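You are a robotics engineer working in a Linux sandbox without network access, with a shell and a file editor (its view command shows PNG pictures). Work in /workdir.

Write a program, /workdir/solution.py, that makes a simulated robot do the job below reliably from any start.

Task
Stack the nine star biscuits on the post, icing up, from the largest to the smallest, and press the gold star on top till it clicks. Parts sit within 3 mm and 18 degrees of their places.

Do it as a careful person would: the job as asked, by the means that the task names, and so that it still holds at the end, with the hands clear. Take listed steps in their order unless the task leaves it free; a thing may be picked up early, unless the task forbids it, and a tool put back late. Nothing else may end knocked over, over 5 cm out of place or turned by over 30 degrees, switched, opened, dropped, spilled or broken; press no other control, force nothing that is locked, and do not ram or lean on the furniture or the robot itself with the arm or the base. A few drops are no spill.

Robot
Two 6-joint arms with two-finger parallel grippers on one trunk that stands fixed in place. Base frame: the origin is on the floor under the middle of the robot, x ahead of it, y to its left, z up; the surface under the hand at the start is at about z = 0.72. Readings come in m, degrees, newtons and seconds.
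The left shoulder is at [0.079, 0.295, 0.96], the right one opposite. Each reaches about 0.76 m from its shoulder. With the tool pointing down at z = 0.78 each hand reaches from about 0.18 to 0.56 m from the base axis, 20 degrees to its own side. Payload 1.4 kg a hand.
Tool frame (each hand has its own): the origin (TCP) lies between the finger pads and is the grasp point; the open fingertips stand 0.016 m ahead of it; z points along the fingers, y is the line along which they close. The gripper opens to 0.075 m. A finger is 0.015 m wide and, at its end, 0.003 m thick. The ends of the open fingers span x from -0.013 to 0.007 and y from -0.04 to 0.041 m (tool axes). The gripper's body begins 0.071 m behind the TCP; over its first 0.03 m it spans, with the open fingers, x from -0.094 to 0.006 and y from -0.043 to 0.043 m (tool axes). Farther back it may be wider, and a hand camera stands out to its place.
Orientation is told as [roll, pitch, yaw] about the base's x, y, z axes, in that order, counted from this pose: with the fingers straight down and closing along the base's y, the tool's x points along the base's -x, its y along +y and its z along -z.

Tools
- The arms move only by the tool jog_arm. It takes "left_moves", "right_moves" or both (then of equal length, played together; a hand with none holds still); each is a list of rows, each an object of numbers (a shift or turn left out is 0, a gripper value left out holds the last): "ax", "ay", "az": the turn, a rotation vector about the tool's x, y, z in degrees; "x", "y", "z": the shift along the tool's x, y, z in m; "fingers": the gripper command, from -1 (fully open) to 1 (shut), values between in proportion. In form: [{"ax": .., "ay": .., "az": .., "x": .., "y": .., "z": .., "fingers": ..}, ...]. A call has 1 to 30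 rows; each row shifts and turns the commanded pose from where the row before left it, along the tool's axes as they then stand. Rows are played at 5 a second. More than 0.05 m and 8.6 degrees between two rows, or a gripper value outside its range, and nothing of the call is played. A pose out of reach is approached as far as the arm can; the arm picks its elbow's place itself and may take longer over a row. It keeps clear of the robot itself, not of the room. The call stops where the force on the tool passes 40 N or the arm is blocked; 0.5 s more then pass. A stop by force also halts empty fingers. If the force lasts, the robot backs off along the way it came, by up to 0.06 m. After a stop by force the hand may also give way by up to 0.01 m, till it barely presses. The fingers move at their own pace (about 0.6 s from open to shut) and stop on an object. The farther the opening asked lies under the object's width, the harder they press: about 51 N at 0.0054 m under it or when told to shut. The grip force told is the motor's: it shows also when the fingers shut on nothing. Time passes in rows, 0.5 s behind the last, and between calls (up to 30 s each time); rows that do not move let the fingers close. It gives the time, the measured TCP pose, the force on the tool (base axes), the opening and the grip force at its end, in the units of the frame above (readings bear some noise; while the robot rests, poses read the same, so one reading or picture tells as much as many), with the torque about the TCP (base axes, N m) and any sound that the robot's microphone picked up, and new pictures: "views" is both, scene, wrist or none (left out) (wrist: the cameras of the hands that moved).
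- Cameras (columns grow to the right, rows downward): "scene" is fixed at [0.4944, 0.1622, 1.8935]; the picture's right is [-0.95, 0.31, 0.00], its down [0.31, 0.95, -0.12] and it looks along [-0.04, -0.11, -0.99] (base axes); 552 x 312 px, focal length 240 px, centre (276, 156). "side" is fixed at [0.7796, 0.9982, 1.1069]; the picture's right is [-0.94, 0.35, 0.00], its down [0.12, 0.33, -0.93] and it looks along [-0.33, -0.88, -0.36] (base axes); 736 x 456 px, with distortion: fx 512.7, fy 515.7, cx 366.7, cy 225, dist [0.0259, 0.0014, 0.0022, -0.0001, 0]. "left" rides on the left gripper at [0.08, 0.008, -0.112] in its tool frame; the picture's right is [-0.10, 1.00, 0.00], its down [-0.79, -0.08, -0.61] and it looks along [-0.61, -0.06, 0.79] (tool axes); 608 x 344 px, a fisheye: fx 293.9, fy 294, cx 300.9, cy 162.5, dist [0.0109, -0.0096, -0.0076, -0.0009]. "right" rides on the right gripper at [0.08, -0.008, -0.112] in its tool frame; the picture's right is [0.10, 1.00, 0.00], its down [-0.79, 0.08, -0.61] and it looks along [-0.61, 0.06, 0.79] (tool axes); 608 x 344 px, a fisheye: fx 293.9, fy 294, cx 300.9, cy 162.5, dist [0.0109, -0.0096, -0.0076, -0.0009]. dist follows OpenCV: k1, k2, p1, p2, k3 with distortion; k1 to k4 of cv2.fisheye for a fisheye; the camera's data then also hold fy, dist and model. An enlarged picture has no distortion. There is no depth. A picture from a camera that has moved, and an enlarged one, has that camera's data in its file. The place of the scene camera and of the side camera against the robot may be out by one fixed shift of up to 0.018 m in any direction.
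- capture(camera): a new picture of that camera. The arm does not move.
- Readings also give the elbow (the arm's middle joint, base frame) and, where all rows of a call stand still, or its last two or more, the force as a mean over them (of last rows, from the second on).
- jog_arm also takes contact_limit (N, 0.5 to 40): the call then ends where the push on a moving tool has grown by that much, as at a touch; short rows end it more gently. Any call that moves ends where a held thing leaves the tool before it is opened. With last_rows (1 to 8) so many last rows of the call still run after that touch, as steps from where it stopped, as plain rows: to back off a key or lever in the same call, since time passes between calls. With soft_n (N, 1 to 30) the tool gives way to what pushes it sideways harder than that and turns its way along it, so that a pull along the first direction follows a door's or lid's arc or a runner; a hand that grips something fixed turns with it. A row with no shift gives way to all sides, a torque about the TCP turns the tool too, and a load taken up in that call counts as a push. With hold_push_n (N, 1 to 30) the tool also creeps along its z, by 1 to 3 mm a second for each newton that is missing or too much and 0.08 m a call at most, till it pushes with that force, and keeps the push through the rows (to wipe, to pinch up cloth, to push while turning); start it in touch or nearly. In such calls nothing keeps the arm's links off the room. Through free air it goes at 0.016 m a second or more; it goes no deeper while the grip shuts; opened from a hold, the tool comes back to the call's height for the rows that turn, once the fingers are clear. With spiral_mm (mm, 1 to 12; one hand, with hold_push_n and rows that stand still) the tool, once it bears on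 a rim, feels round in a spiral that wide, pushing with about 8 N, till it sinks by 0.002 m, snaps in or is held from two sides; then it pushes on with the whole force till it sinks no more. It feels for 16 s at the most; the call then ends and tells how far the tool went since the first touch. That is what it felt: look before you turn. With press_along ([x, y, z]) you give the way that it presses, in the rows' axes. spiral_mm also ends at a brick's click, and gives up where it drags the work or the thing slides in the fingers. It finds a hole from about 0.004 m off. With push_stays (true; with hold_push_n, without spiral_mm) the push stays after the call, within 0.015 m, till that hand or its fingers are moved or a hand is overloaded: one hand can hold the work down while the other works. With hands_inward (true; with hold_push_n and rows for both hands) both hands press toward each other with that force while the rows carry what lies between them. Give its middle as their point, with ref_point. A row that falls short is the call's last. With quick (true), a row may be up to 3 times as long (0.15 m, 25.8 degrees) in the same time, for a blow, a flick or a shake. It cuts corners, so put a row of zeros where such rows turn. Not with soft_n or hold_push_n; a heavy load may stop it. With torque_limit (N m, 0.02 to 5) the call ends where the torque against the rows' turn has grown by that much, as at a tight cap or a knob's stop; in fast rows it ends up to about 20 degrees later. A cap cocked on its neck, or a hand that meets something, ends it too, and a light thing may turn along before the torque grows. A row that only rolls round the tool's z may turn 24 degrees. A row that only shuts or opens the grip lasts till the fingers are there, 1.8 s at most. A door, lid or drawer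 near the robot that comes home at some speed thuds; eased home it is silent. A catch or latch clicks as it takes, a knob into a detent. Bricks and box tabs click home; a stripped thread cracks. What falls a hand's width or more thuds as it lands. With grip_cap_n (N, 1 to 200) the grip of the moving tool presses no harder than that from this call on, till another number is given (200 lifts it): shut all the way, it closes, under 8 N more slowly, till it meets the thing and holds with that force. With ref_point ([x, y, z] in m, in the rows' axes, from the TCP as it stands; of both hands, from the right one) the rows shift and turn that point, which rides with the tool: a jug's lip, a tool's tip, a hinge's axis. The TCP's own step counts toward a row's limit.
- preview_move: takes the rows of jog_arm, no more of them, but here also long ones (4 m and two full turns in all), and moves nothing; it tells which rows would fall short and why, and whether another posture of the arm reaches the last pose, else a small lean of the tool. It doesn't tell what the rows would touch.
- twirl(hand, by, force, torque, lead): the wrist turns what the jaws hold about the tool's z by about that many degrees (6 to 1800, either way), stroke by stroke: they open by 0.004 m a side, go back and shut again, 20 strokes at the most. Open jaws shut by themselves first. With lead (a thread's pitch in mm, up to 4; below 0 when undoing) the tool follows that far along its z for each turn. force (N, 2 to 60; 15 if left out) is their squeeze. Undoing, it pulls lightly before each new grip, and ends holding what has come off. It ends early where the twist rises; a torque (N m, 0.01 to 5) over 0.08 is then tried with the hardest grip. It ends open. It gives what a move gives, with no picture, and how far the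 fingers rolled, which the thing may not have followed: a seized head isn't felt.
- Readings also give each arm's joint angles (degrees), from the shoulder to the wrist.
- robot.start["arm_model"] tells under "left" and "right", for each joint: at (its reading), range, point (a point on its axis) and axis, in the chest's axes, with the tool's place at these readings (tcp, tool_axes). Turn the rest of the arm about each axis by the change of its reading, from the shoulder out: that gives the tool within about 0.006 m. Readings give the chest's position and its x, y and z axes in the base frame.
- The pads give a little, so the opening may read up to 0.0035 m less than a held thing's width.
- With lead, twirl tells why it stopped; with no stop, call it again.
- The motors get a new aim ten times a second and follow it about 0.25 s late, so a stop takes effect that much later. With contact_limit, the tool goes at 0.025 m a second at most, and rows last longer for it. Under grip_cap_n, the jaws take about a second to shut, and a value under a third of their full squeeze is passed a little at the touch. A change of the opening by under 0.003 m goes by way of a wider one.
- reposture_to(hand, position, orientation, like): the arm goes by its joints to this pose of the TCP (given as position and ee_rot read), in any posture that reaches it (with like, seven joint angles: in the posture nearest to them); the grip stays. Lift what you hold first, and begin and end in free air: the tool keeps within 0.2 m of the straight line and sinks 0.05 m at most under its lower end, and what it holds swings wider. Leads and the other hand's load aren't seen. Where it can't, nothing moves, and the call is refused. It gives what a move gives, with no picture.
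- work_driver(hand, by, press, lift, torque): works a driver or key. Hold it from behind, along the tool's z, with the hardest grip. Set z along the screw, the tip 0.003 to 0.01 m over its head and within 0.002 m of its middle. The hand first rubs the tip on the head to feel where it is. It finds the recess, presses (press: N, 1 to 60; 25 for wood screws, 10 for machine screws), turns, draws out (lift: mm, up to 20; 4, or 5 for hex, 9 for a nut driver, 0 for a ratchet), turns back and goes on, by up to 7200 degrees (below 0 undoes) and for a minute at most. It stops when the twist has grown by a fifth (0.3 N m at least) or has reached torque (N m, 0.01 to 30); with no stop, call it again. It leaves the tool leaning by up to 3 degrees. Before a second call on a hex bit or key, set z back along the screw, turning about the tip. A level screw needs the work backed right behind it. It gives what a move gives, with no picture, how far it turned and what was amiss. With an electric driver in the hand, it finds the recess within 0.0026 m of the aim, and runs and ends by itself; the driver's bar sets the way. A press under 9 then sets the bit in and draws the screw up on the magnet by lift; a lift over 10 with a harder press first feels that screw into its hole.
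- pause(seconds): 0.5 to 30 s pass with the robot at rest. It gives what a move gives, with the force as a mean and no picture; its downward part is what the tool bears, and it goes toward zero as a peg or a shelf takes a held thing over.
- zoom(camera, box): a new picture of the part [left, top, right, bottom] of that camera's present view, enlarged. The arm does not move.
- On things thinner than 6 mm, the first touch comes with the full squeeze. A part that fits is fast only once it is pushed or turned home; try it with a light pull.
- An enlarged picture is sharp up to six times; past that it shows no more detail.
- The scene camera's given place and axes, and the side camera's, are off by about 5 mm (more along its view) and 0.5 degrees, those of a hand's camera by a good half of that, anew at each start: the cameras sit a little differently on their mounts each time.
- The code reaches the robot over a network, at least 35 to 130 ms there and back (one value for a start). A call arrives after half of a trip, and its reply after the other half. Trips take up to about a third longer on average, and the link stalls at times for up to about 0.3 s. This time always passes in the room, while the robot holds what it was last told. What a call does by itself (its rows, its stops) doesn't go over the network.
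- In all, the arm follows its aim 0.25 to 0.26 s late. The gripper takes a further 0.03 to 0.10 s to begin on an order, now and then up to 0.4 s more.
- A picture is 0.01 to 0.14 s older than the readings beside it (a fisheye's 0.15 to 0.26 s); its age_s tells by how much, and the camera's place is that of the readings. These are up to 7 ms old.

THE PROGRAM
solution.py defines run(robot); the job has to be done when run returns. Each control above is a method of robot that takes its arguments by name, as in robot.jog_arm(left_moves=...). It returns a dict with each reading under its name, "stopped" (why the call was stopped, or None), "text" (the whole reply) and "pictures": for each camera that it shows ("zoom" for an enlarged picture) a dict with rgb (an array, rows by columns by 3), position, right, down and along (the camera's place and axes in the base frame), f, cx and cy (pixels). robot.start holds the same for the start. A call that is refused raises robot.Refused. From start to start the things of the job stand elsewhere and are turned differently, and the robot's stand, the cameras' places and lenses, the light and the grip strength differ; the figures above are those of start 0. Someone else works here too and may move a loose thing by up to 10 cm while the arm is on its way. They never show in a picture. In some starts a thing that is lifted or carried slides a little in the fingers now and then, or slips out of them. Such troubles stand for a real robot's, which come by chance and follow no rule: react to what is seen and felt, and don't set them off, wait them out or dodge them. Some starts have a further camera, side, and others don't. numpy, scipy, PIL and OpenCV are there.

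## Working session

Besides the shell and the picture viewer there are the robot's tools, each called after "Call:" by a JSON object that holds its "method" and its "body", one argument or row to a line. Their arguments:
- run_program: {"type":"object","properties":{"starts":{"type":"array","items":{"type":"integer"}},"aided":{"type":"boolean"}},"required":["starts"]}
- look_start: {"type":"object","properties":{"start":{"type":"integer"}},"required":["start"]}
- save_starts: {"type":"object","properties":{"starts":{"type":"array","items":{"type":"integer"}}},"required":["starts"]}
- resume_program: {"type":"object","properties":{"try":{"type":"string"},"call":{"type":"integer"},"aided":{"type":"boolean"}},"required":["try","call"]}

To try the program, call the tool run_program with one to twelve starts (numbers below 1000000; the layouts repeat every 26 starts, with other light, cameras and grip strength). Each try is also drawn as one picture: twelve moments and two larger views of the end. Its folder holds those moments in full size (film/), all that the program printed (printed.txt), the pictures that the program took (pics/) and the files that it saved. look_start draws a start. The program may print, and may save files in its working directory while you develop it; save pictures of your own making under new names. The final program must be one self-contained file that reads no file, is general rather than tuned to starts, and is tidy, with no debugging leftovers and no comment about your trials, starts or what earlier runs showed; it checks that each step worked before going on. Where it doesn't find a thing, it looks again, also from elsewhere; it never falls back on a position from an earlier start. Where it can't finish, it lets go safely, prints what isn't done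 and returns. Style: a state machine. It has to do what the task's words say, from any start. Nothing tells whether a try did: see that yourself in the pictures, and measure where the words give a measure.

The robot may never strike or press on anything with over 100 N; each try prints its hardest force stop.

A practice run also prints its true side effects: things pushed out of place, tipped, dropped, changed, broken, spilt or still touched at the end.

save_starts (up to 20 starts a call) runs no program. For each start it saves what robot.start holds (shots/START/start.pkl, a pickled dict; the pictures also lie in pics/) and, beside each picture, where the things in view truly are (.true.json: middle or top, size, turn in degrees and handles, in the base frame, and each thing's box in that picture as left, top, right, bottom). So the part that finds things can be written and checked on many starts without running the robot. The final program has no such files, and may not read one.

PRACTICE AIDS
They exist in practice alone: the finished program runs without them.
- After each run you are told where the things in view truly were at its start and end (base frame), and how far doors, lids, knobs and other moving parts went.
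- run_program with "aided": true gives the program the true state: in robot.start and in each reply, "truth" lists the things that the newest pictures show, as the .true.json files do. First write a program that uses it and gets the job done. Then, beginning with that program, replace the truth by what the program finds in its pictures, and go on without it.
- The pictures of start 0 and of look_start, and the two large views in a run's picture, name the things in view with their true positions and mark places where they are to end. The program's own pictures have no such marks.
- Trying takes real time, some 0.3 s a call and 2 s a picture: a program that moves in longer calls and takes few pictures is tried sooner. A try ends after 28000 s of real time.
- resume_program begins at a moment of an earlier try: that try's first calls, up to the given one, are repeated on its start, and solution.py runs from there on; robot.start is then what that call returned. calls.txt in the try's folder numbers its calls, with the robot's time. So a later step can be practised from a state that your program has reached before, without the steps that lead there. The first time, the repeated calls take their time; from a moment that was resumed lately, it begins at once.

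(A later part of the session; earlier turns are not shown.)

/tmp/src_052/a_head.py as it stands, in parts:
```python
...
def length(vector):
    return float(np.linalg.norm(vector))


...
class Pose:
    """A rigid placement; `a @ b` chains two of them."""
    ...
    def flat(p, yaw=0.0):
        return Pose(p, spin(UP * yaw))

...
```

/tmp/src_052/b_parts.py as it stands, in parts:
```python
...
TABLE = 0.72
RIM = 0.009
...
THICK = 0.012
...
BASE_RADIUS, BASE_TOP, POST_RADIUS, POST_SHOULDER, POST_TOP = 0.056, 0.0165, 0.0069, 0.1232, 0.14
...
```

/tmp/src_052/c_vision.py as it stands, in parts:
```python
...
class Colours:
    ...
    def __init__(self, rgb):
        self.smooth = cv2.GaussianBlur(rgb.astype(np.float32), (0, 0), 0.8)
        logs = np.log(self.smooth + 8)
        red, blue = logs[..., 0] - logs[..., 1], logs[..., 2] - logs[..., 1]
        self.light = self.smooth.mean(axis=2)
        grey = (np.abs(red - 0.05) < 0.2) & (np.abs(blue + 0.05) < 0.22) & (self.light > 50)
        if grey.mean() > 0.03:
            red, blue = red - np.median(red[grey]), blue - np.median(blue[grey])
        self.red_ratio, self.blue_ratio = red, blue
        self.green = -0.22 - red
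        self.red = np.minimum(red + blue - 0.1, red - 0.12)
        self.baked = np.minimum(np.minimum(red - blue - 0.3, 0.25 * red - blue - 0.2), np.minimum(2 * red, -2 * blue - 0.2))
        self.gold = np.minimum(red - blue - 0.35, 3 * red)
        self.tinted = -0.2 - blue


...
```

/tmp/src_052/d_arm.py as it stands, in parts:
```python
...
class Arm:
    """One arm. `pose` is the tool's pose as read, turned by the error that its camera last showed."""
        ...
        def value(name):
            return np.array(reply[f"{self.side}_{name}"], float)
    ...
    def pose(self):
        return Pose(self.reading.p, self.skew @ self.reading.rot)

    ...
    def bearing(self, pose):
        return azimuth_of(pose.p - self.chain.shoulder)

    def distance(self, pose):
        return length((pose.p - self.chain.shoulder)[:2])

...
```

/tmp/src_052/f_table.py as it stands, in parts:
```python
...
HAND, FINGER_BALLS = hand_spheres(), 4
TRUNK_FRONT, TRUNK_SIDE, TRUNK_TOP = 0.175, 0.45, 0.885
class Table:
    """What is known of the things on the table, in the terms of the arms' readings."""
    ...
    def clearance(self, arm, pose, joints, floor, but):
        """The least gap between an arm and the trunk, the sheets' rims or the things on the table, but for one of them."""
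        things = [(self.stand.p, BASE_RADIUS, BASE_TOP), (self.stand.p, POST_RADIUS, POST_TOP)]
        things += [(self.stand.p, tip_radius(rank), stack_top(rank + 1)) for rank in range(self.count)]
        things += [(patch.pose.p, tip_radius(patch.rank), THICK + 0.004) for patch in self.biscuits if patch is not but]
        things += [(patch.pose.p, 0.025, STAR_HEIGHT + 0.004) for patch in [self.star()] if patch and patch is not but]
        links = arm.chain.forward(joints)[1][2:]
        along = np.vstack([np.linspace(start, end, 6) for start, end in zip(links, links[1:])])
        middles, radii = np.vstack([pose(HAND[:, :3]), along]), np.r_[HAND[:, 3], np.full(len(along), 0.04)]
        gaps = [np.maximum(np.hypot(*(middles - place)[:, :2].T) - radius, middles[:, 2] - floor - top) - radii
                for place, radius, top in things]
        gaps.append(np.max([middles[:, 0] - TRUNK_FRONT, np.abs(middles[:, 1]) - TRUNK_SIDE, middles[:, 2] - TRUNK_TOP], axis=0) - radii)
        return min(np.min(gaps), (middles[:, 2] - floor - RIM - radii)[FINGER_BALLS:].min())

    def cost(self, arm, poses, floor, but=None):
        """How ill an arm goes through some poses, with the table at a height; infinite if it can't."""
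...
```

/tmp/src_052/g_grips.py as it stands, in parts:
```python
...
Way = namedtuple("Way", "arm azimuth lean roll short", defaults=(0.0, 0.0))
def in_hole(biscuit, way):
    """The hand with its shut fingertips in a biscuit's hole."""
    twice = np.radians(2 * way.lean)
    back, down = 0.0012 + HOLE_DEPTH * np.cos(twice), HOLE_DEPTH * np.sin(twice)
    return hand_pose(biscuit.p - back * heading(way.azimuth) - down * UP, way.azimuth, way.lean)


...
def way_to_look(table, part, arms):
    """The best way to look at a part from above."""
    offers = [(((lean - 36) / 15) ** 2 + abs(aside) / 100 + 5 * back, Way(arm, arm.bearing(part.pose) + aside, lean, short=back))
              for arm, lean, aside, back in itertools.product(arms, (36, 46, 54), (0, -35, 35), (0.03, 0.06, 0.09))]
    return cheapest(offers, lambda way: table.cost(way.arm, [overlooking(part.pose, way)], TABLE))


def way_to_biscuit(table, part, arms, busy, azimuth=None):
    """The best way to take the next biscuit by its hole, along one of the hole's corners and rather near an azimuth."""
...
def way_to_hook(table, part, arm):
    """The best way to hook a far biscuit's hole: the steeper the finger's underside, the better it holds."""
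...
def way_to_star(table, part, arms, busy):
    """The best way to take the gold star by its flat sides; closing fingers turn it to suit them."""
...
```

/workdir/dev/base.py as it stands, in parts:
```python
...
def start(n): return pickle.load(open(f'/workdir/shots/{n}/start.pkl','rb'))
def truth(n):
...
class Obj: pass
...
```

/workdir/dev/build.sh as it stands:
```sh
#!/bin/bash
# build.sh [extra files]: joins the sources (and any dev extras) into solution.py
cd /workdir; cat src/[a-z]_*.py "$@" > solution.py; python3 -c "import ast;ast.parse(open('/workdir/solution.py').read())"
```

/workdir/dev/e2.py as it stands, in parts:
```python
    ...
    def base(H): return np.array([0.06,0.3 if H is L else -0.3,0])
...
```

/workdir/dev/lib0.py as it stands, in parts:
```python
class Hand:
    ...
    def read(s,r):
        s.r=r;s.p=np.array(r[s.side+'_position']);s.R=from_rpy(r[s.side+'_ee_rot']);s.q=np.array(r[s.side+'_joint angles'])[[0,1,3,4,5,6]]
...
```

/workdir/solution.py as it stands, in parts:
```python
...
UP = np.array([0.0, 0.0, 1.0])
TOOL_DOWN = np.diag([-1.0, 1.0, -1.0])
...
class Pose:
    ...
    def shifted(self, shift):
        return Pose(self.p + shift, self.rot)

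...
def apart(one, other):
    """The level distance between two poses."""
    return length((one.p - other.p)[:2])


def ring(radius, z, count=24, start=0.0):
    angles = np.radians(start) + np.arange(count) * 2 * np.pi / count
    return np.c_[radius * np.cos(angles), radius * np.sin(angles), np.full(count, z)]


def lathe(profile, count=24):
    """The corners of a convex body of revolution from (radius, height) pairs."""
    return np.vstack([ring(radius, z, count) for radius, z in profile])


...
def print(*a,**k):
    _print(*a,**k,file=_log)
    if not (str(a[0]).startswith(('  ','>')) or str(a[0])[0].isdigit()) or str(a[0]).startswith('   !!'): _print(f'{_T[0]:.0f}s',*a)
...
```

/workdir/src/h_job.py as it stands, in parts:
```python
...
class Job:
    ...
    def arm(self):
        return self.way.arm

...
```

Call:
{"method": "run_program", "body": {
  "starts": [107,108,111,116]
}}

```text
start 107: the program ran to its end; ended at 688 s after 447 calls; force stops 0; side effects: none; picture: runs/056_start107/film.png
truly, at the start (base frame, m): iced star biscuit middle [0.556, -0.18, 0.73], turned -70.0 degrees; iced star biscuit middle [0.394, 0.379, 0.73], turned -38.0 degrees; iced star biscuit middle [0.422, 0.134, 0.73], turned 36.0 degrees; iced star biscuit middle [0.568, -0.332, 0.73], turned -43.0 degrees; iced star biscuit middle [0.356, -0.346, 0.726], turned -120.0 degrees; iced star biscuit middle [0.674, 0.022, 0.726], turned 40.0 degrees; iced star biscuit middle [0.475, 0.276, 0.73], turned -71.0 degrees; iced star biscuit middle [0.303, -0.09, 0.726], turned -120.0 degrees; iced star biscuit middle [0.332, 0.219, 0.73], turned -89.0 degrees; gold star finial middle [0.684, -0.49, 0.743], turned 171.0 degrees; baking sheet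 middle [0.416, 0.256, 0.724], turned -98.0 degrees; biscuit tree stand middle [0.47, -0.02, 0.79], turned -90.0 degrees; baking sheet middle [0.52, -0.295, 0.724], turned -90.0 degrees
truly, at the end (base frame, m): iced star biscuit middle [0.47, -0.02, 0.742], turned -32.0 degrees; iced star biscuit middle [0.47, -0.02, 0.754], turned -148.0 degrees; iced star biscuit middle [0.47, -0.02, 0.766], turned 30.0 degrees; iced star biscuit middle [0.47, -0.02, 0.778], turned 91.0 degrees; iced star biscuit middle [0.47, -0.02, 0.79], turned -31.0 degrees; iced star biscuit middle [0.47, -0.02, 0.802], turned 28.0 degrees; iced star biscuit middle [0.47, -0.02, 0.814], turned -149.0 degrees; iced star biscuit middle [0.47, -0.02, 0.826], turned -90.0 degrees; iced star biscuit middle [0.47, -0.02, 0.838], turned -90.0 degrees; gold star finial middle [0.47, -0.02, 0.871], turned -126.0 degrees
60s    !! thud None
89s    !! test drop of part 2
94s carry: biscuit 2 slipped from the fingers
149s    !! thud None
219s    !! test drop of part 4
223s carry: biscuit 4 slipped from the fingers
407s    !! test drop of part 7
411s carry: biscuit 7 slipped from the fingers
533s    !! test drop of part 9
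538s carry: biscuit 9 slipped from the fingers
613s    !! test drop of part 10
619s carry: the gold star slipped from the fingers
675s    !! snap None
681s The nine biscuits are stacked and the gold star has clicked.
688s end 687.6 447

start 108: the program ran to its end; ended at 631 s after 473 calls; force stops 0; side effects: none; picture: runs/056_start108/film.png
truly, at the start (base frame, m): iced star biscuit middle [0.594, -0.105, 0.73], turned -67.0 degrees; iced star biscuit middle [0.532, 0.511, 0.73], turned -38.0 degrees; iced star biscuit middle [0.534, 0.254, 0.73], turned 121.0 degrees; iced star biscuit middle [0.615, -0.256, 0.73], turned -39.0 degrees; iced star biscuit middle [0.52, -0.354, 0.73], turned -35.0 degrees; iced star biscuit middle [0.5, 0.383, 0.73], turned -74.0 degrees; iced star biscuit middle [0.653, 0.104, 0.726], turned -135.0 degrees; iced star biscuit middle [0.274, -0.059, 0.726], turned 90.0 degrees; iced star biscuit middle [0.318, 0.14, 0.726], turned -94.0 degrees; gold star finial middle [0.669, -0.365, 0.747], turned -8.0 degrees; biscuit tree stand middle [0.47, 0.08, 0.79], turned -90.0 degrees; baking sheet middle [0.565, -0.222, 0.724], turned -87.0 degrees; baking sheet middle [0.556, 0.388, 0.724], turned -97.0 degrees
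truly, at the end (base frame, m): iced star biscuit middle [0.47, 0.08, 0.742], turned -30.0 degrees; iced star biscuit middle [0.47, 0.08, 0.754], turned -31.0 degrees; iced star biscuit middle [0.47, 0.08, 0.766], turned 90.0 degrees; iced star biscuit middle [0.47, 0.08, 0.778], turned 92.0 degrees; iced star biscuit middle [0.47, 0.08, 0.79], turned 30.0 degrees; iced star biscuit middle [0.47, 0.08, 0.802], turned -91.0 degrees; iced star biscuit middle [0.47, 0.08, 0.814], turned -90.0 degrees; iced star biscuit middle [0.47, 0.08, 0.826], turned 150.0 degrees; iced star biscuit middle [0.47, 0.08, 0.838], turned -30.0 degrees; gold star finial middle [0.47, 0.08, 0.871], turned 21.0 degrees
62s    !! thud None
88s    !! test drop of part 2
94s carry: biscuit 2 slipped from the fingers
140s    !! thud None
170s    !! thud None
198s    !! test drop of part 4
202s carry: biscuit 4 slipped from the fingers
356s    !! test drop of part 7
361s carry: biscuit 7 slipped from the fingers
463s    !! test drop of part 9
468s carry: biscuit 9 slipped from the fingers
546s    !! test drop of part 10
551s carry: the gold star slipped from the fingers
617s    !! snap None
623s The nine biscuits are stacked and the gold star has clicked.
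631s end 630.7 473

start 111: the program ran to its end; ended at 603 s after 425 calls; force stops 0; side effects: none; picture: runs/056_start111/film.png
truly, at the start (base frame, m): iced star biscuit middle [0.429, -0.07, 0.73], turned -72.0 degrees; iced star biscuit middle [0.483, 0.514, 0.73], turned -30.0 degrees; iced star biscuit middle [0.567, 0.298, 0.73], turned -70.0 degrees; iced star biscuit middle [0.437, -0.223, 0.73], turned -44.0 degrees; iced star biscuit middle [0.335, -0.313, 0.73], turned -39.0 degrees; iced star biscuit middle [0.468, 0.383, 0.73], turned -66.0 degrees; iced star biscuit middle [0.358, 0.307, 0.726], turned 98.0 degrees; iced star biscuit middle [0.599, 0.06, 0.726], turned 55.0 degrees; iced star biscuit middle [0.644, 0.151, 0.726], turned -32.0 degrees; gold star finial middle [0.661, -0.244, 0.743], turned 75.0 degrees; biscuit tree stand middle [0.47, 0.08, 0.79], turned -90.0 degrees; baking sheet middle [0.39, -0.184, 0.724], turned -92.0 degrees; baking sheet middle [0.523, 0.396, 0.724], turned -89.0 degrees
truly, at the end (base frame, m): iced star biscuit middle [0.47, 0.08, 0.742], turned -27.0 degrees; iced star biscuit middle [0.47, 0.08, 0.754], turned -152.0 degrees; iced star biscuit middle [0.47, 0.08, 0.766], turned -92.0 degrees; iced star biscuit middle [0.47, 0.08, 0.778], turned -30.0 degrees; iced star biscuit middle [0.47, 0.08, 0.79], turned 29.0 degrees; iced star biscuit middle [0.47, 0.08, 0.802], turned -90.0 degrees; iced star biscuit middle [0.47, 0.08, 0.814], turned 90.0 degrees; iced star biscuit middle [0.47, 0.08, 0.826], turned 32.0 degrees; iced star biscuit middle [0.47, 0.08, 0.838], turned 30.0 degrees; gold star finial middle [0.47, 0.08, 0.871], turned 26.0 degrees
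49s    !! thud None
65s    !! test drop of part 2
71s carry: biscuit 2 slipped from the fingers
120s    !! thud None
152s    !! thud None
182s    !! test drop of part 4
186s carry: biscuit 4 slipped from the fingers
323s    !! test drop of part 7
328s carry: biscuit 7 slipped from the fingers
442s    !! test drop of part 9
446s carry: biscuit 9 slipped from the fingers
526s    !! test drop of part 10
531s carry: the gold star slipped from the fingers
590s    !! snap None
596s The nine biscuits are stacked and the gold star has clicked.
603s end 603.4 425

start 116: the program ran to its end; ended at 679 s after 470 calls; force stops 0; side effects: none; picture: runs/056_start116/film.png
truly, at the start (base frame, m): iced star biscuit middle [0.587, -0.16, 0.73], turned -29.0 degrees; iced star biscuit middle [0.415, 0.488, 0.73], turned -40.0 degrees; iced star biscuit middle [0.422, 0.277, 0.73], turned 177.0 degrees; iced star biscuit middle [0.723, -0.325, 0.726], turned 44.0 degrees; iced star biscuit middle [0.551, -0.297, 0.73], turned -23.0 degrees; iced star biscuit middle [0.283, 0.368, 0.726], turned 147.0 degrees; iced star biscuit middle [0.511, 0.387, 0.73], turned -101.0 degrees; iced star biscuit middle [0.368, -0.039, 0.726], turned -68.0 degrees; iced star biscuit middle [0.365, 0.108, 0.726], turned 7.0 degrees; gold star finial middle [0.347, -0.194, 0.743], turned -155.0 degrees; biscuit tree stand middle [0.47, 0.08, 0.79], turned -90.0 degrees; baking sheet middle [0.434, 0.364, 0.724], turned -99.0 degrees; baking sheet middle [0.582, -0.202, 0.724], turned -96.0 degrees
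truly, at the end (base frame, m): iced star biscuit middle [0.47, 0.08, 0.742], turned -31.0 degrees; iced star biscuit middle [0.47, 0.08, 0.754], turned -30.0 degrees; iced star biscuit middle [0.47, 0.08, 0.766], turned 153.0 degrees; iced star biscuit middle [0.47, 0.08, 0.778], turned 150.0 degrees; iced star biscuit middle [0.47, 0.08, 0.79], turned 29.0 degrees; iced star biscuit middle [0.47, 0.08, 0.802], turned 29.0 degrees; iced star biscuit middle [0.47, 0.08, 0.814], turned -88.0 degrees; iced star biscuit middle [0.47, 0.08, 0.826], turned -32.0 degrees; iced star biscuit middle [0.47, 0.08, 0.838], turned -29.0 degrees; gold star finial middle [0.47, 0.08, 0.871], turned -26.0 degrees
88s    !! test drop of part 2
93s carry: biscuit 2 slipped from the fingers
138s    !! thud None
169s    !! thud None
210s    !! test drop of part 4
215s carry: biscuit 4 slipped from the fingers
406s    !! test drop of part 7
410s carry: biscuit 7 slipped from the fingers
500s    !! test drop of part 9
503s carry: biscuit 9 slipped from the fingers
596s    !! test drop of part 10
600s carry: the gold star slipped from the fingers
667s    !! snap None
673s The nine biscuits are stacked and the gold star has clicked.
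679s end 678.9 470
```

```bash
cd /workdir && dev/build.sh && python3 - <<'E'
import ast,re,collections
src=open('solution.py').read();t=ast.parse(src)
names=collections.Counter(re.findall(r'[A-Za-z_]\w*',src))
defs=[]
for n in ast.walk(t):
    if isinstance(n,(ast.FunctionDef,ast.ClassDef)): defs.append(n.name)
    if isinstance(n,ast.Name) and isinstance(n.ctx,ast.Store): defs.append(n.id)
    if isinstance(n,ast.Attribute) and isinstance(n.ctx,ast.Store): defs.append(n.attr)
    if isinstance(n,ast.alias): defs.append((n.asname or n.name).split('.')[0])
print('once:',sorted({d for d in defs if names[d]==1}))
for f in ast.walk(t):
    if isinstance(f,ast.FunctionDef):
        loads={n.id for n in ast.walk(f) if isinstance(n,ast.Name) and isinstance(n.ctx,ast.Load)}
        st={n.id for n in ast.walk(f) if isinstance(n,ast.Name) and isinstance(n.ctx,ast.Store)}|{a.arg for a in f.args.args}
        u=st-loads-{'_','self'}
        if u: print(f.name,u)
L=src.splitlines();print(len(L),'lines; longest',sorted(map(len,L))[-12:])
print([l for l in L if '#' in l and '-----' not in l])
print(re.findall(r'open\(|import \w+|print\(.*',src))
E
ls shots | wc -l; ls shots | head -40 | tr '\n' ' '; cat dev/base.py | head -40
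```

```text
once: ['__call__', '__matmul__', 'blue_ratio']
1606 lines; longest [128, 129, 129, 129, 130, 131, 131, 131, 132, 137, 138, 141]
["# The stand's frame lies on the table with x toward a corner of the post.", "# The gold star's frame lies under its socket with x along the plate.", 'FRICTION = np.array([0.08, 0.32, 0.2, 0.22, 0.11, 0.1])     # how far each joint stays behind its command', 'READINESS = np.array([0.2, 0.09, 0.3, 1.5, 1.0, 1.5])       # how freely each joint is used for fine corrections', '        self.fresh = False      # no part has been gone for since the lists were made', '        self.shunned = []       # ways that did not work for the part that is due', '# The hand comes along an azimuth and leans forward. For a far part it also rolls, which lifts its', "# camera off the table, and stops short of the part's middle.", 'TRIES = 22      # at each part', "FIRM_LEAN = 42  # flatter fingers need a stretched arm, and they ride up a hole's near rim", 'LOSSES = 2      # a part that leaves a firm grip so often is caught on something, which more tugs would drag along', '        self.part = None        # the part that is due, as the table lists it', "        self.held = None        # its pose in the tool's frame while it is held", "        self.origin = None      # the way it was taken and the hand's pose then", '        self.released = False   # it was let go on the post and has yet to be seen there', "    # Finding one's way", '    # The biscuits', '    # The gold star', '    # Setbacks and the end']
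['import itertools', 'import namedtuple', 'import cv2', 'import numpy', 'import ndimage', 'import Rotation', 'print(f"{state.__name__}: {trouble}")', 'print("The nine biscuits are stacked and the gold star has clicked.")', 'print(f"Not done: {stacked} of {COUNT} biscuits are stacked, and the gold star was not seen clicked on the post.")']
26
0 1 10 11 12 13 14 15 16 17 18 19 2 20 21 22 23 24 25 3 4 5 6 7 8 9 import glob,pickle,json,sys,time
for f in sorted(glob.glob('/workdir/src/[a-z]_*.py')): exec(compile(open(f).read(),f,'exec'))
from PIL import Image
np.set_printoptions(precision=1,suppress=True,linewidth=220)
def start(n): return pickle.load(open(f'/workdir/shots/{n}/start.pkl','rb'))
def truth(n):
    T={}
    for f in glob.glob(f'/workdir/shots/{n}/pics/*.true.json'):
        d=json.load(open(f));d=d if isinstance(d,list) else d['things']
        for t in d: T[(t['name'],tuple(t['centre']))]=t
    T=list(T.values())
    B=sorted([t for t in T if 'iced' in t['name']],key=lambda t:-max(t['size'][:2]))
    one=lambda s:([t for t in T if s in t['name']]+[None])[0]
    return B,one('stand'),one('finial'),[t for t in T if 'sheet' in t['name']]
def picture(run,n,name='zoom'):
    f=glob.glob(f'/workdir/runs/{run}_*/pics/{n:03d}_{name}.json')[0];d=json.load(open(f));d['rgb']=np.array(Image.open(f[:-4]+'png').convert('RGB'));return d
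def draw(view,items):
    im=view.rgb[...,::-1].copy()
    for o,pose,col in items:
        for a in view.project(pose(o(view,pose)[0])): cv2.circle(im,(int(a[0]),int(a[1])),1,col,-1)
    return im
sys.path.insert(0,'/workdir/dev');from mont import mont
class Obj: pass
def look(path):
    d=pickle.load(open(path,'rb'));dec=lambda x:Pose(x[1],x[2]) if isinstance(x,tuple) and len(x)==3 and isinstance(x[0],str) else x
    v=View(dict(rgb=cv2.imdecode(d['png'],1),f=d['f'],cx=d['centre'][0],cy=d['centre'][1]),dec(d['pose']))
    return d['name'],v,[dec(x) for x in d['a']],dec(d['r'])
```

```bash
cd /workdir && cat > /tmp/reach.py <<'E'
exec(open('/workdir/dev/base.py').read())
rows=[]
for n in range(26):
    st=start(n);B,S,G,sh=truth(n)
    class R: start=st
    arms=[Arm(R,s) for s in('left','right')]
    d=lambda t:min(a.distance(Pose(t['centre'])) for a in arms)
    print(n,'stand',S and S['centre'][:2],'far biscuit',round(max(map(d,B)),3),'near x',round(min(t['centre'][0] for t in B),3),'|y|',round(max(abs(t['centre'][1]) for t in B),3),'star',G and (round(d(G),3),G['centre'][:2],G['yaw']))
E
python3 /tmp/reach.py
```

```text
0 stand [0.47, 0.08] far biscuit 0.616 near x 0.359 |y| 0.522 star (0.587, [0.645, -0.346], -88.0)
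1 stand [0.47, 0.03] far biscuit 0.582 near x 0.239 |y| 0.44 star (0.672, [0.723, -0.191], -172.0)
2 stand [0.52, -0.07] far biscuit 0.732 near x 0.289 |y| 0.49 star (0.497, [0.535, -0.448], -31.0)
3 stand [0.47, -0.02] far biscuit 0.674 near x 0.303 |y| 0.379 star (0.652, [0.684, -0.49], 171.0)
4 stand [0.47, 0.08] far biscuit 0.624 near x 0.274 |y| 0.511 star (0.612, [0.669, -0.365], -8.0)
5 stand [0.47, 0.08] far biscuit 0.603 near x 0.283 |y| 0.512 star (0.738, [0.737, -0.005], -18.0)
6 stand [0.47, 0.08] far biscuit 0.659 near x 0.289 |y| 0.492 star (0.699, [0.759, -0.331], -136.0)
7 stand None far biscuit 0.603 near x 0.335 |y| 0.514 star (0.604, [0.661, -0.244], 75.0)
8 stand [0.47, 0.13] far biscuit 0.624 near x 0.34 |y| 0.509 star (0.357, [0.381, -0.144], 87.0)
9 stand [0.47, -0.02] far biscuit 0.672 near x 0.291 |y| 0.425 star (0.721, [0.774, -0.402], 5.0)
10 stand [0.47, 0.08] far biscuit 0.703 near x 0.372 |y| 0.474 star (0.309, [0.295, -0.1], 66.0)
11 stand [0.47, 0.13] far biscuit 0.651 near x 0.285 |y| 0.463 star (0.511, [0.559, -0.413], 136.0)
12 stand [0.47, 0.08] far biscuit 0.663 near x 0.283 |y| 0.488 star (0.306, [0.347, -0.194], -155.0)
13 stand [0.47, 0.08] far biscuit 0.605 near x 0.384 |y| 0.491 star (0.67, [0.73, -0.307], -41.0)
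14 stand [0.47, 0.08] far biscuit 0.711 near x 0.294 |y| 0.474 star (0.579, [0.583, -0.051], -151.0)
15 stand [0.47, -0.02] far biscuit 0.714 near x 0.346 |y| 0.443 star (0.643, [0.661, -0.53], 18.0)
16 stand [0.47, -0.02] far biscuit 0.665 near x 0.273 |y| 0.425 star (0.687, [0.744, -0.233], -105.0)
17 stand [0.47, 0.08] far biscuit 0.573 near x 0.325 |y| 0.48 star (0.487, [0.524, -0.448], -178.0)
18 stand [0.47, 0.03] far biscuit 0.62 near x 0.261 |y| 0.498 star (0.304, [0.308, -0.124], 170.0)
19 stand [0.47, 0.08] far biscuit 0.722 near x 0.237 |y| 0.474 star (0.237, [0.282, -0.218], -54.0)
20 stand [0.47, 0.08] far biscuit 0.567 near x 0.345 |y| 0.484 star (0.57, [0.625, -0.379], 21.0)
21 stand [0.52, -0.02] far biscuit 0.66 near x 0.306 |y| 0.448 star (0.39, [0.449, -0.33], -17.0)
22 stand [0.47, 0.08] far biscuit 0.639 near x 0.356 |y| 0.513 star (0.265, [0.317, -0.236], -132.0)
23 stand [0.47, 0.08] far biscuit 0.61 near x 0.288 |y| 0.526 star (0.621, [0.681, -0.275], 128.0)
24 stand [0.47, 0.08] far biscuit 0.57 near x 0.295 |y| 0.474 star (0.562, [0.605, -0.438], -39.0)
25 stand [0.47, 0.08] far biscuit 0.682 near x 0.324 |y| 0.472 star (0.514, [0.548, -0.46], -36.0)
```

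```bash
cd /workdir && cat > /tmp/reach2.py <<'E'
exec(open('/workdir/dev/base.py').read())
from multiprocessing import Pool
import os
st=start(0)
class R: start=st
def trial(seed):
    rng=np.random.default_rng(seed)
    arms=[Arm(R,s) for s in('left','right')]
    T=Table();sx,sy=[(0.47,0.08),(0.47,0.03),(0.52,-0.07),(0.47,-0.02),(0.47,0.13),(0.52,-0.02)][rng.integers(6)]
    T.stand=Pose.flat((sx,sy,TABLE+0.004),-90)
    star=seed%2
    while True:
        p=np.array([rng.uniform(0.22,0.8),rng.uniform(-0.55,0.55)])
        d=min(a.distance(Pose((*p,0))) for a in arms)
        if length(p-(sx,sy))>0.1 and d<0.76: break
    P=Obj();out=''
    if star:
        T.count=9;P.pose=Pose.flat((*p,TABLE+0.004),rng.uniform(-180,180));P.area=0.0006;P.glow=0.8;T.bare=[P]
        w=way_to_star(T,P,arms,arms[0]);l=way_to_look(T,P,arms)
        out='ok' if w and l else 'nolook' if w else 'NONE'
    else:
        T.count=P.rank=int(rng.integers(9));P.pose=Pose.flat((*p,TABLE+0.004+THICK),rng.uniform(-180,180));T.biscuits=[P]
        w=way_to_biscuit(T,P,arms,arms[0])
        if w: out='ok'
        else:
            l=way_to_look(T,P,arms)
            out='NOLOOK' if l is None else 'hook' if way_to_hook(T,P,l.arm) else 'NONE'
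    return star,out,p.round(2).tolist(),round(d,3),(sx,sy),T.count,round(P.pose.yaw)
with Pool(os.cpu_count()) as pool: res=pool.map(trial,range(600))
import collections
print(collections.Counter((r[0],r[1]) for r in res))
for r in sorted(res,key=lambda r:(r[0],r[3])):
    if r[1] not in('ok',): print(r)
E
nproc; time OMP_NUM_THREADS=1 timeout 560 python3 /tmp/reach2.py
```

```text
2
Counter({(1, 'ok'): 296, (0, 'ok'): 266, (0, 'hook'): 33, (1, 'NONE'): 3, (0, 'NONE'): 1, (1, 'nolook'): 1})
(0, 'hook', [0.73, -0.09], 0.698, (0.47, 0.13), 0, -135)
(0, 'hook', [0.76, 0.36], 0.698, (0.47, -0.02), 8, -81)
(0, 'hook', [0.76, 0.26], 0.698, (0.47, -0.02), 5, 0)
(0, 'hook', [0.75, -0.43], 0.698, (0.47, 0.13), 4, 165)
(0, 'hook', [0.73, 0.5], 0.699, (0.47, 0.03), 1, 162)
(0, 'hook', [0.76, 0.31], 0.7, (0.47, -0.02), 0, -60)
(0, 'hook', [0.75, 0.41], 0.7, (0.52, -0.02), 0, -98)
(0, 'hook', [0.74, -0.13], 0.703, (0.47, 0.13), 5, 46)
(0, 'hook', [0.71, -0.02], 0.705, (0.47, -0.02), 3, -83)
(0, 'hook', [0.76, -0.24], 0.706, (0.52, -0.07), 8, -102)
(0, 'hook', [0.77, -0.33], 0.708, (0.47, 0.13), 6, 0)
(0, 'hook', [0.77, -0.34], 0.71, (0.47, -0.02), 2, -115)
(0, 'hook', [0.75, -0.11], 0.713, (0.47, 0.08), 7, -157)
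(0, 'hook', [0.74, -0.53], 0.717, (0.52, -0.02), 8, -169)
(0, 'hook', [0.78, 0.38], 0.72, (0.47, 0.08), 4, -179)
(0, 'hook', [0.78, 0.4], 0.722, (0.47, 0.13), 7, 167)
(0, 'hook', [0.75, 0.52], 0.722, (0.52, -0.02), 2, 69)
(0, 'hook', [0.78, 0.39], 0.723, (0.52, -0.02), 4, 30)
(0, 'hook', [0.76, 0.1], 0.724, (0.52, -0.07), 1, -70)
(0, 'hook', [0.78, 0.19], 0.724, (0.47, 0.08), 4, 66)
(0, 'hook', [0.77, -0.48], 0.728, (0.47, 0.03), 0, 172)
(0, 'hook', [0.79, -0.25], 0.728, (0.47, 0.08), 8, -150)
(0, 'hook', [0.78, 0.15], 0.733, (0.47, 0.03), 4, 122)
(0, 'hook', [0.79, -0.4], 0.733, (0.47, -0.02), 7, -14)
(0, 'hook', [0.79, -0.3], 0.734, (0.47, -0.02), 2, -73)
(0, 'hook', [0.76, -0.06], 0.735, (0.47, 0.03), 1, 89)
(0, 'hook', [0.79, 0.2], 0.738, (0.47, -0.02), 7, 80)
(0, 'hook', [0.79, -0.2], 0.739, (0.47, 0.13), 2, 104)
(0, 'hook', [0.76, -0.55], 0.739, (0.52, -0.07), 6, 28)
(0, 'hook', [0.76, 0.05], 0.743, (0.52, -0.07), 4, 39)
(0, 'hook', [0.77, -0.51], 0.743, (0.52, -0.07), 1, -96)
(0, 'NONE', [0.75, 0.02], 0.745, (0.47, 0.13), 3, 121)
(0, 'hook', [0.8, 0.18], 0.745, (0.47, 0.08), 8, -147)
(0, 'hook', [0.77, 0.54], 0.747, (0.47, -0.02), 6, -32)
(1, 'NONE', [0.23, -0.41], 0.2, (0.47, 0.03), 9, 157)
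(1, 'nolook', [0.23, -0.52], 0.277, (0.52, -0.07), 9, 79)
(1, 'NONE', [0.75, 0.0], 0.752, (0.47, 0.03), 9, -95)
(1, 'NONE', [0.78, 0.52], 0.752, (0.52, -0.02), 9, 87)
real	2m21.752s
user	4m16.521s
sys	0m0.125s
```

```bash
cd /workdir && awk 'length>128{print FILENAME":"FNR": "length": "$0}' src/*.py
```

```text
src/b_parts.py:27: 131:     sides = [(tips[i], notches[i], clear, 0.92) for i in range(6)] + [(notches[i - 1], tips[i], 0.08, 1 - clear) for i in range(6)]
src/b_parts.py:53: 132:     return [np.vstack([ring(POST_RADIUS, min(foot, POST_SHOULDER), 6), ring(POST_RADIUS, POST_SHOULDER, 6), ring(0.0032, 0.13, 6)]),
src/c_vision.py:253: 141:         trials.append((score / (np.abs(pattern).sum() + 1), Pose(view.pose.p + ray * length(pose.p - view.pose.p) / length(ray), guess.rot)))
src/d_arm.py:102: 129:         self.reading = Pose(value("position"), Rotation.from_euler("xyz", value("ee_rot"), degrees=True).as_matrix() @ TOOL_DOWN)
src/d_arm.py:235: 131:         """Slides to a pose and closes the gap that friction leaves at a point, without bearing on anything hard; gives the gap."""
src/f_table.py:95: 137:         gaps.append(np.max([middles[:, 0] - TRUNK_FRONT, np.abs(middles[:, 1]) - TRUNK_SIDE, middles[:, 2] - TRUNK_TOP], axis=0) - radii)
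src/g_grips.py:65: 130:     costs = [table.cost(arm, [in_hole(Pose(stand(UP * (POST_TOP + z))), way) for z in (0.06, 0.025)], stand.p[2]) for way in ways]
src/g_grips.py:81: 129:     offers = [(((lean - 36) / 15) ** 2 + abs(aside) / 100 + 5 * back, Way(arm, arm.bearing(part.pose) + aside, lean, short=back))
src/g_grips.py:120: 138:         return min(0.12, *(apart(part.pose.shifted(shift), other) for other in others)) - 0.1 * way.arm.distance(part.pose.shifted(shift))
src/h_job.py:180: 131:         """Hooks a far biscuit's hole with a fingertip and draws it nearer; each further pull slants more and bears down harder."""
src/h_job.py:203: 129:         """Puts the shut fingertips in the hole, which spares the brittle points, and spreads them by steps while they centre."""
```

```bash
cd /workdir && python3 - <<'E'
def sub(p,a,b):
    s=open(p).read();assert s.count(a)==1,(p,a);open(p,'w').write(s.replace(a,b))
sub('src/b_parts.py',"    sides = [(tips[i], notches[i], clear, 0.92) for i in range(6)] + [(notches[i - 1], tips[i], 0.08, 1 - clear) for i in range(6)]\n",
"    sides = [(tips[i], notches[i], clear, 0.92) for i in range(6)]\n    sides += [(notches[i - 1], tips[i], 0.08, 1 - clear) for i in range(6)]\n")
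sub('src/b_parts.py',"""    return [np.vstack([ring(POST_RADIUS, min(foot, POST_SHOULDER), 6), ring(POST_RADIUS, POST_SHOULDER, 6), ring(0.0032, 0.13, 6)]),
""","""    return [lathe([(POST_RADIUS, min(foot, POST_SHOULDER)), (POST_RADIUS, POST_SHOULDER), (0.0032, 0.13)], 6),
""")
sub('src/c_vision.py',"""        trials.append((score / (np.abs(pattern).sum() + 1), Pose(view.pose.p + ray * length(pose.p - view.pose.p) / length(ray), guess.rot)))
""","""        moved = Pose(view.pose.p + ray * length(pose.p - view.pose.p) / length(ray), guess.rot)
        trials.append((score / (np.abs(pattern).sum() + 1), moved))
""")
sub('src/c_vision.py',"        self.red_ratio, self.blue_ratio = red, blue\n","        self.red_ratio = red\n")
sub('src/d_arm.py',"""        self.reading = Pose(value("position"), Rotation.from_euler("xyz", value("ee_rot"), degrees=True).as_matrix() @ TOOL_DOWN)
""","""        turn = Rotation.from_euler("xyz", value("ee_rot"), degrees=True).as_matrix()
        self.reading = Pose(value("position"), turn @ TOOL_DOWN)
""")
sub('src/d_arm.py','"""Slides to a pose and closes the gap that friction leaves at a point, without bearing on anything hard; gives the gap."""','"""Slides to a pose and gently closes the gap that friction leaves at a point; gives the gap."""')
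sub('src/f_table.py',"""        gaps.append(np.max([middles[:, 0] - TRUNK_FRONT, np.abs(middles[:, 1]) - TRUNK_SIDE, middles[:, 2] - TRUNK_TOP], axis=0) - radii)
""","""        x, y, z = middles.T
        gaps.append(np.max([x - TRUNK_FRONT, np.abs(y) - TRUNK_SIDE, z - TRUNK_TOP], axis=0) - radii)
""")
sub('src/f_table.py',"(middles[:, 2] - floor - RIM - radii)[FINGER_BALLS:]","(z - floor - RIM - radii)[FINGER_BALLS:]")
sub('src/g_grips.py',"""    costs = [table.cost(arm, [in_hole(Pose(stand(UP * (POST_TOP + z))), way) for z in (0.06, 0.025)], stand.p[2]) for way in ways]
""","""    places = [Pose(stand(UP * (POST_TOP + z))) for z in (0.06, 0.025)]
    costs = [table.cost(arm, [in_hole(place, way) for place in places], stand.p[2]) for way in ways]
""")
sub('src/g_grips.py',"""    offers = [(((lean - 36) / 15) ** 2 + abs(aside) / 100 + 5 * back, Way(arm, arm.bearing(part.pose) + aside, lean, short=back))
""","""    offers = [(((lean - 36) / 15) ** 2 + abs(aside) / 100 + 5 * back,
               Way(arm, arm.bearing(part.pose) + aside, lean, short=back))
""")
sub('src/g_grips.py',"""        return min(0.12, *(apart(part.pose.shifted(shift), other) for other in others)) - 0.1 * way.arm.distance(part.pose.shifted(shift))
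""","""        place = part.pose.shifted(shift)
        return min(0.12, *(apart(place, other) for other in others)) - 0.1 * way.arm.distance(place)
""")
sub('src/h_job.py','''"""Hooks a far biscuit's hole with a fingertip and draws it nearer; each further pull slants more and bears down harder."""''','''"""Hooks a far biscuit's hole with a fingertip and draws it nearer; each further pull slants and presses more."""''')
sub('src/h_job.py','"""Puts the shut fingertips in the hole, which spares the brittle points, and spreads them by steps while they centre."""','"""Puts the shut fingertips in the hole, which spares the brittle points, and spreads them by steps."""')
E
dev/build.sh dev/wrap.py; python3 -c "import ast;ast.parse(open('solution.py').read())"; rm -rf /tmp/src_057; cp -r src /tmp/src_057
```

```text
(no output)
```

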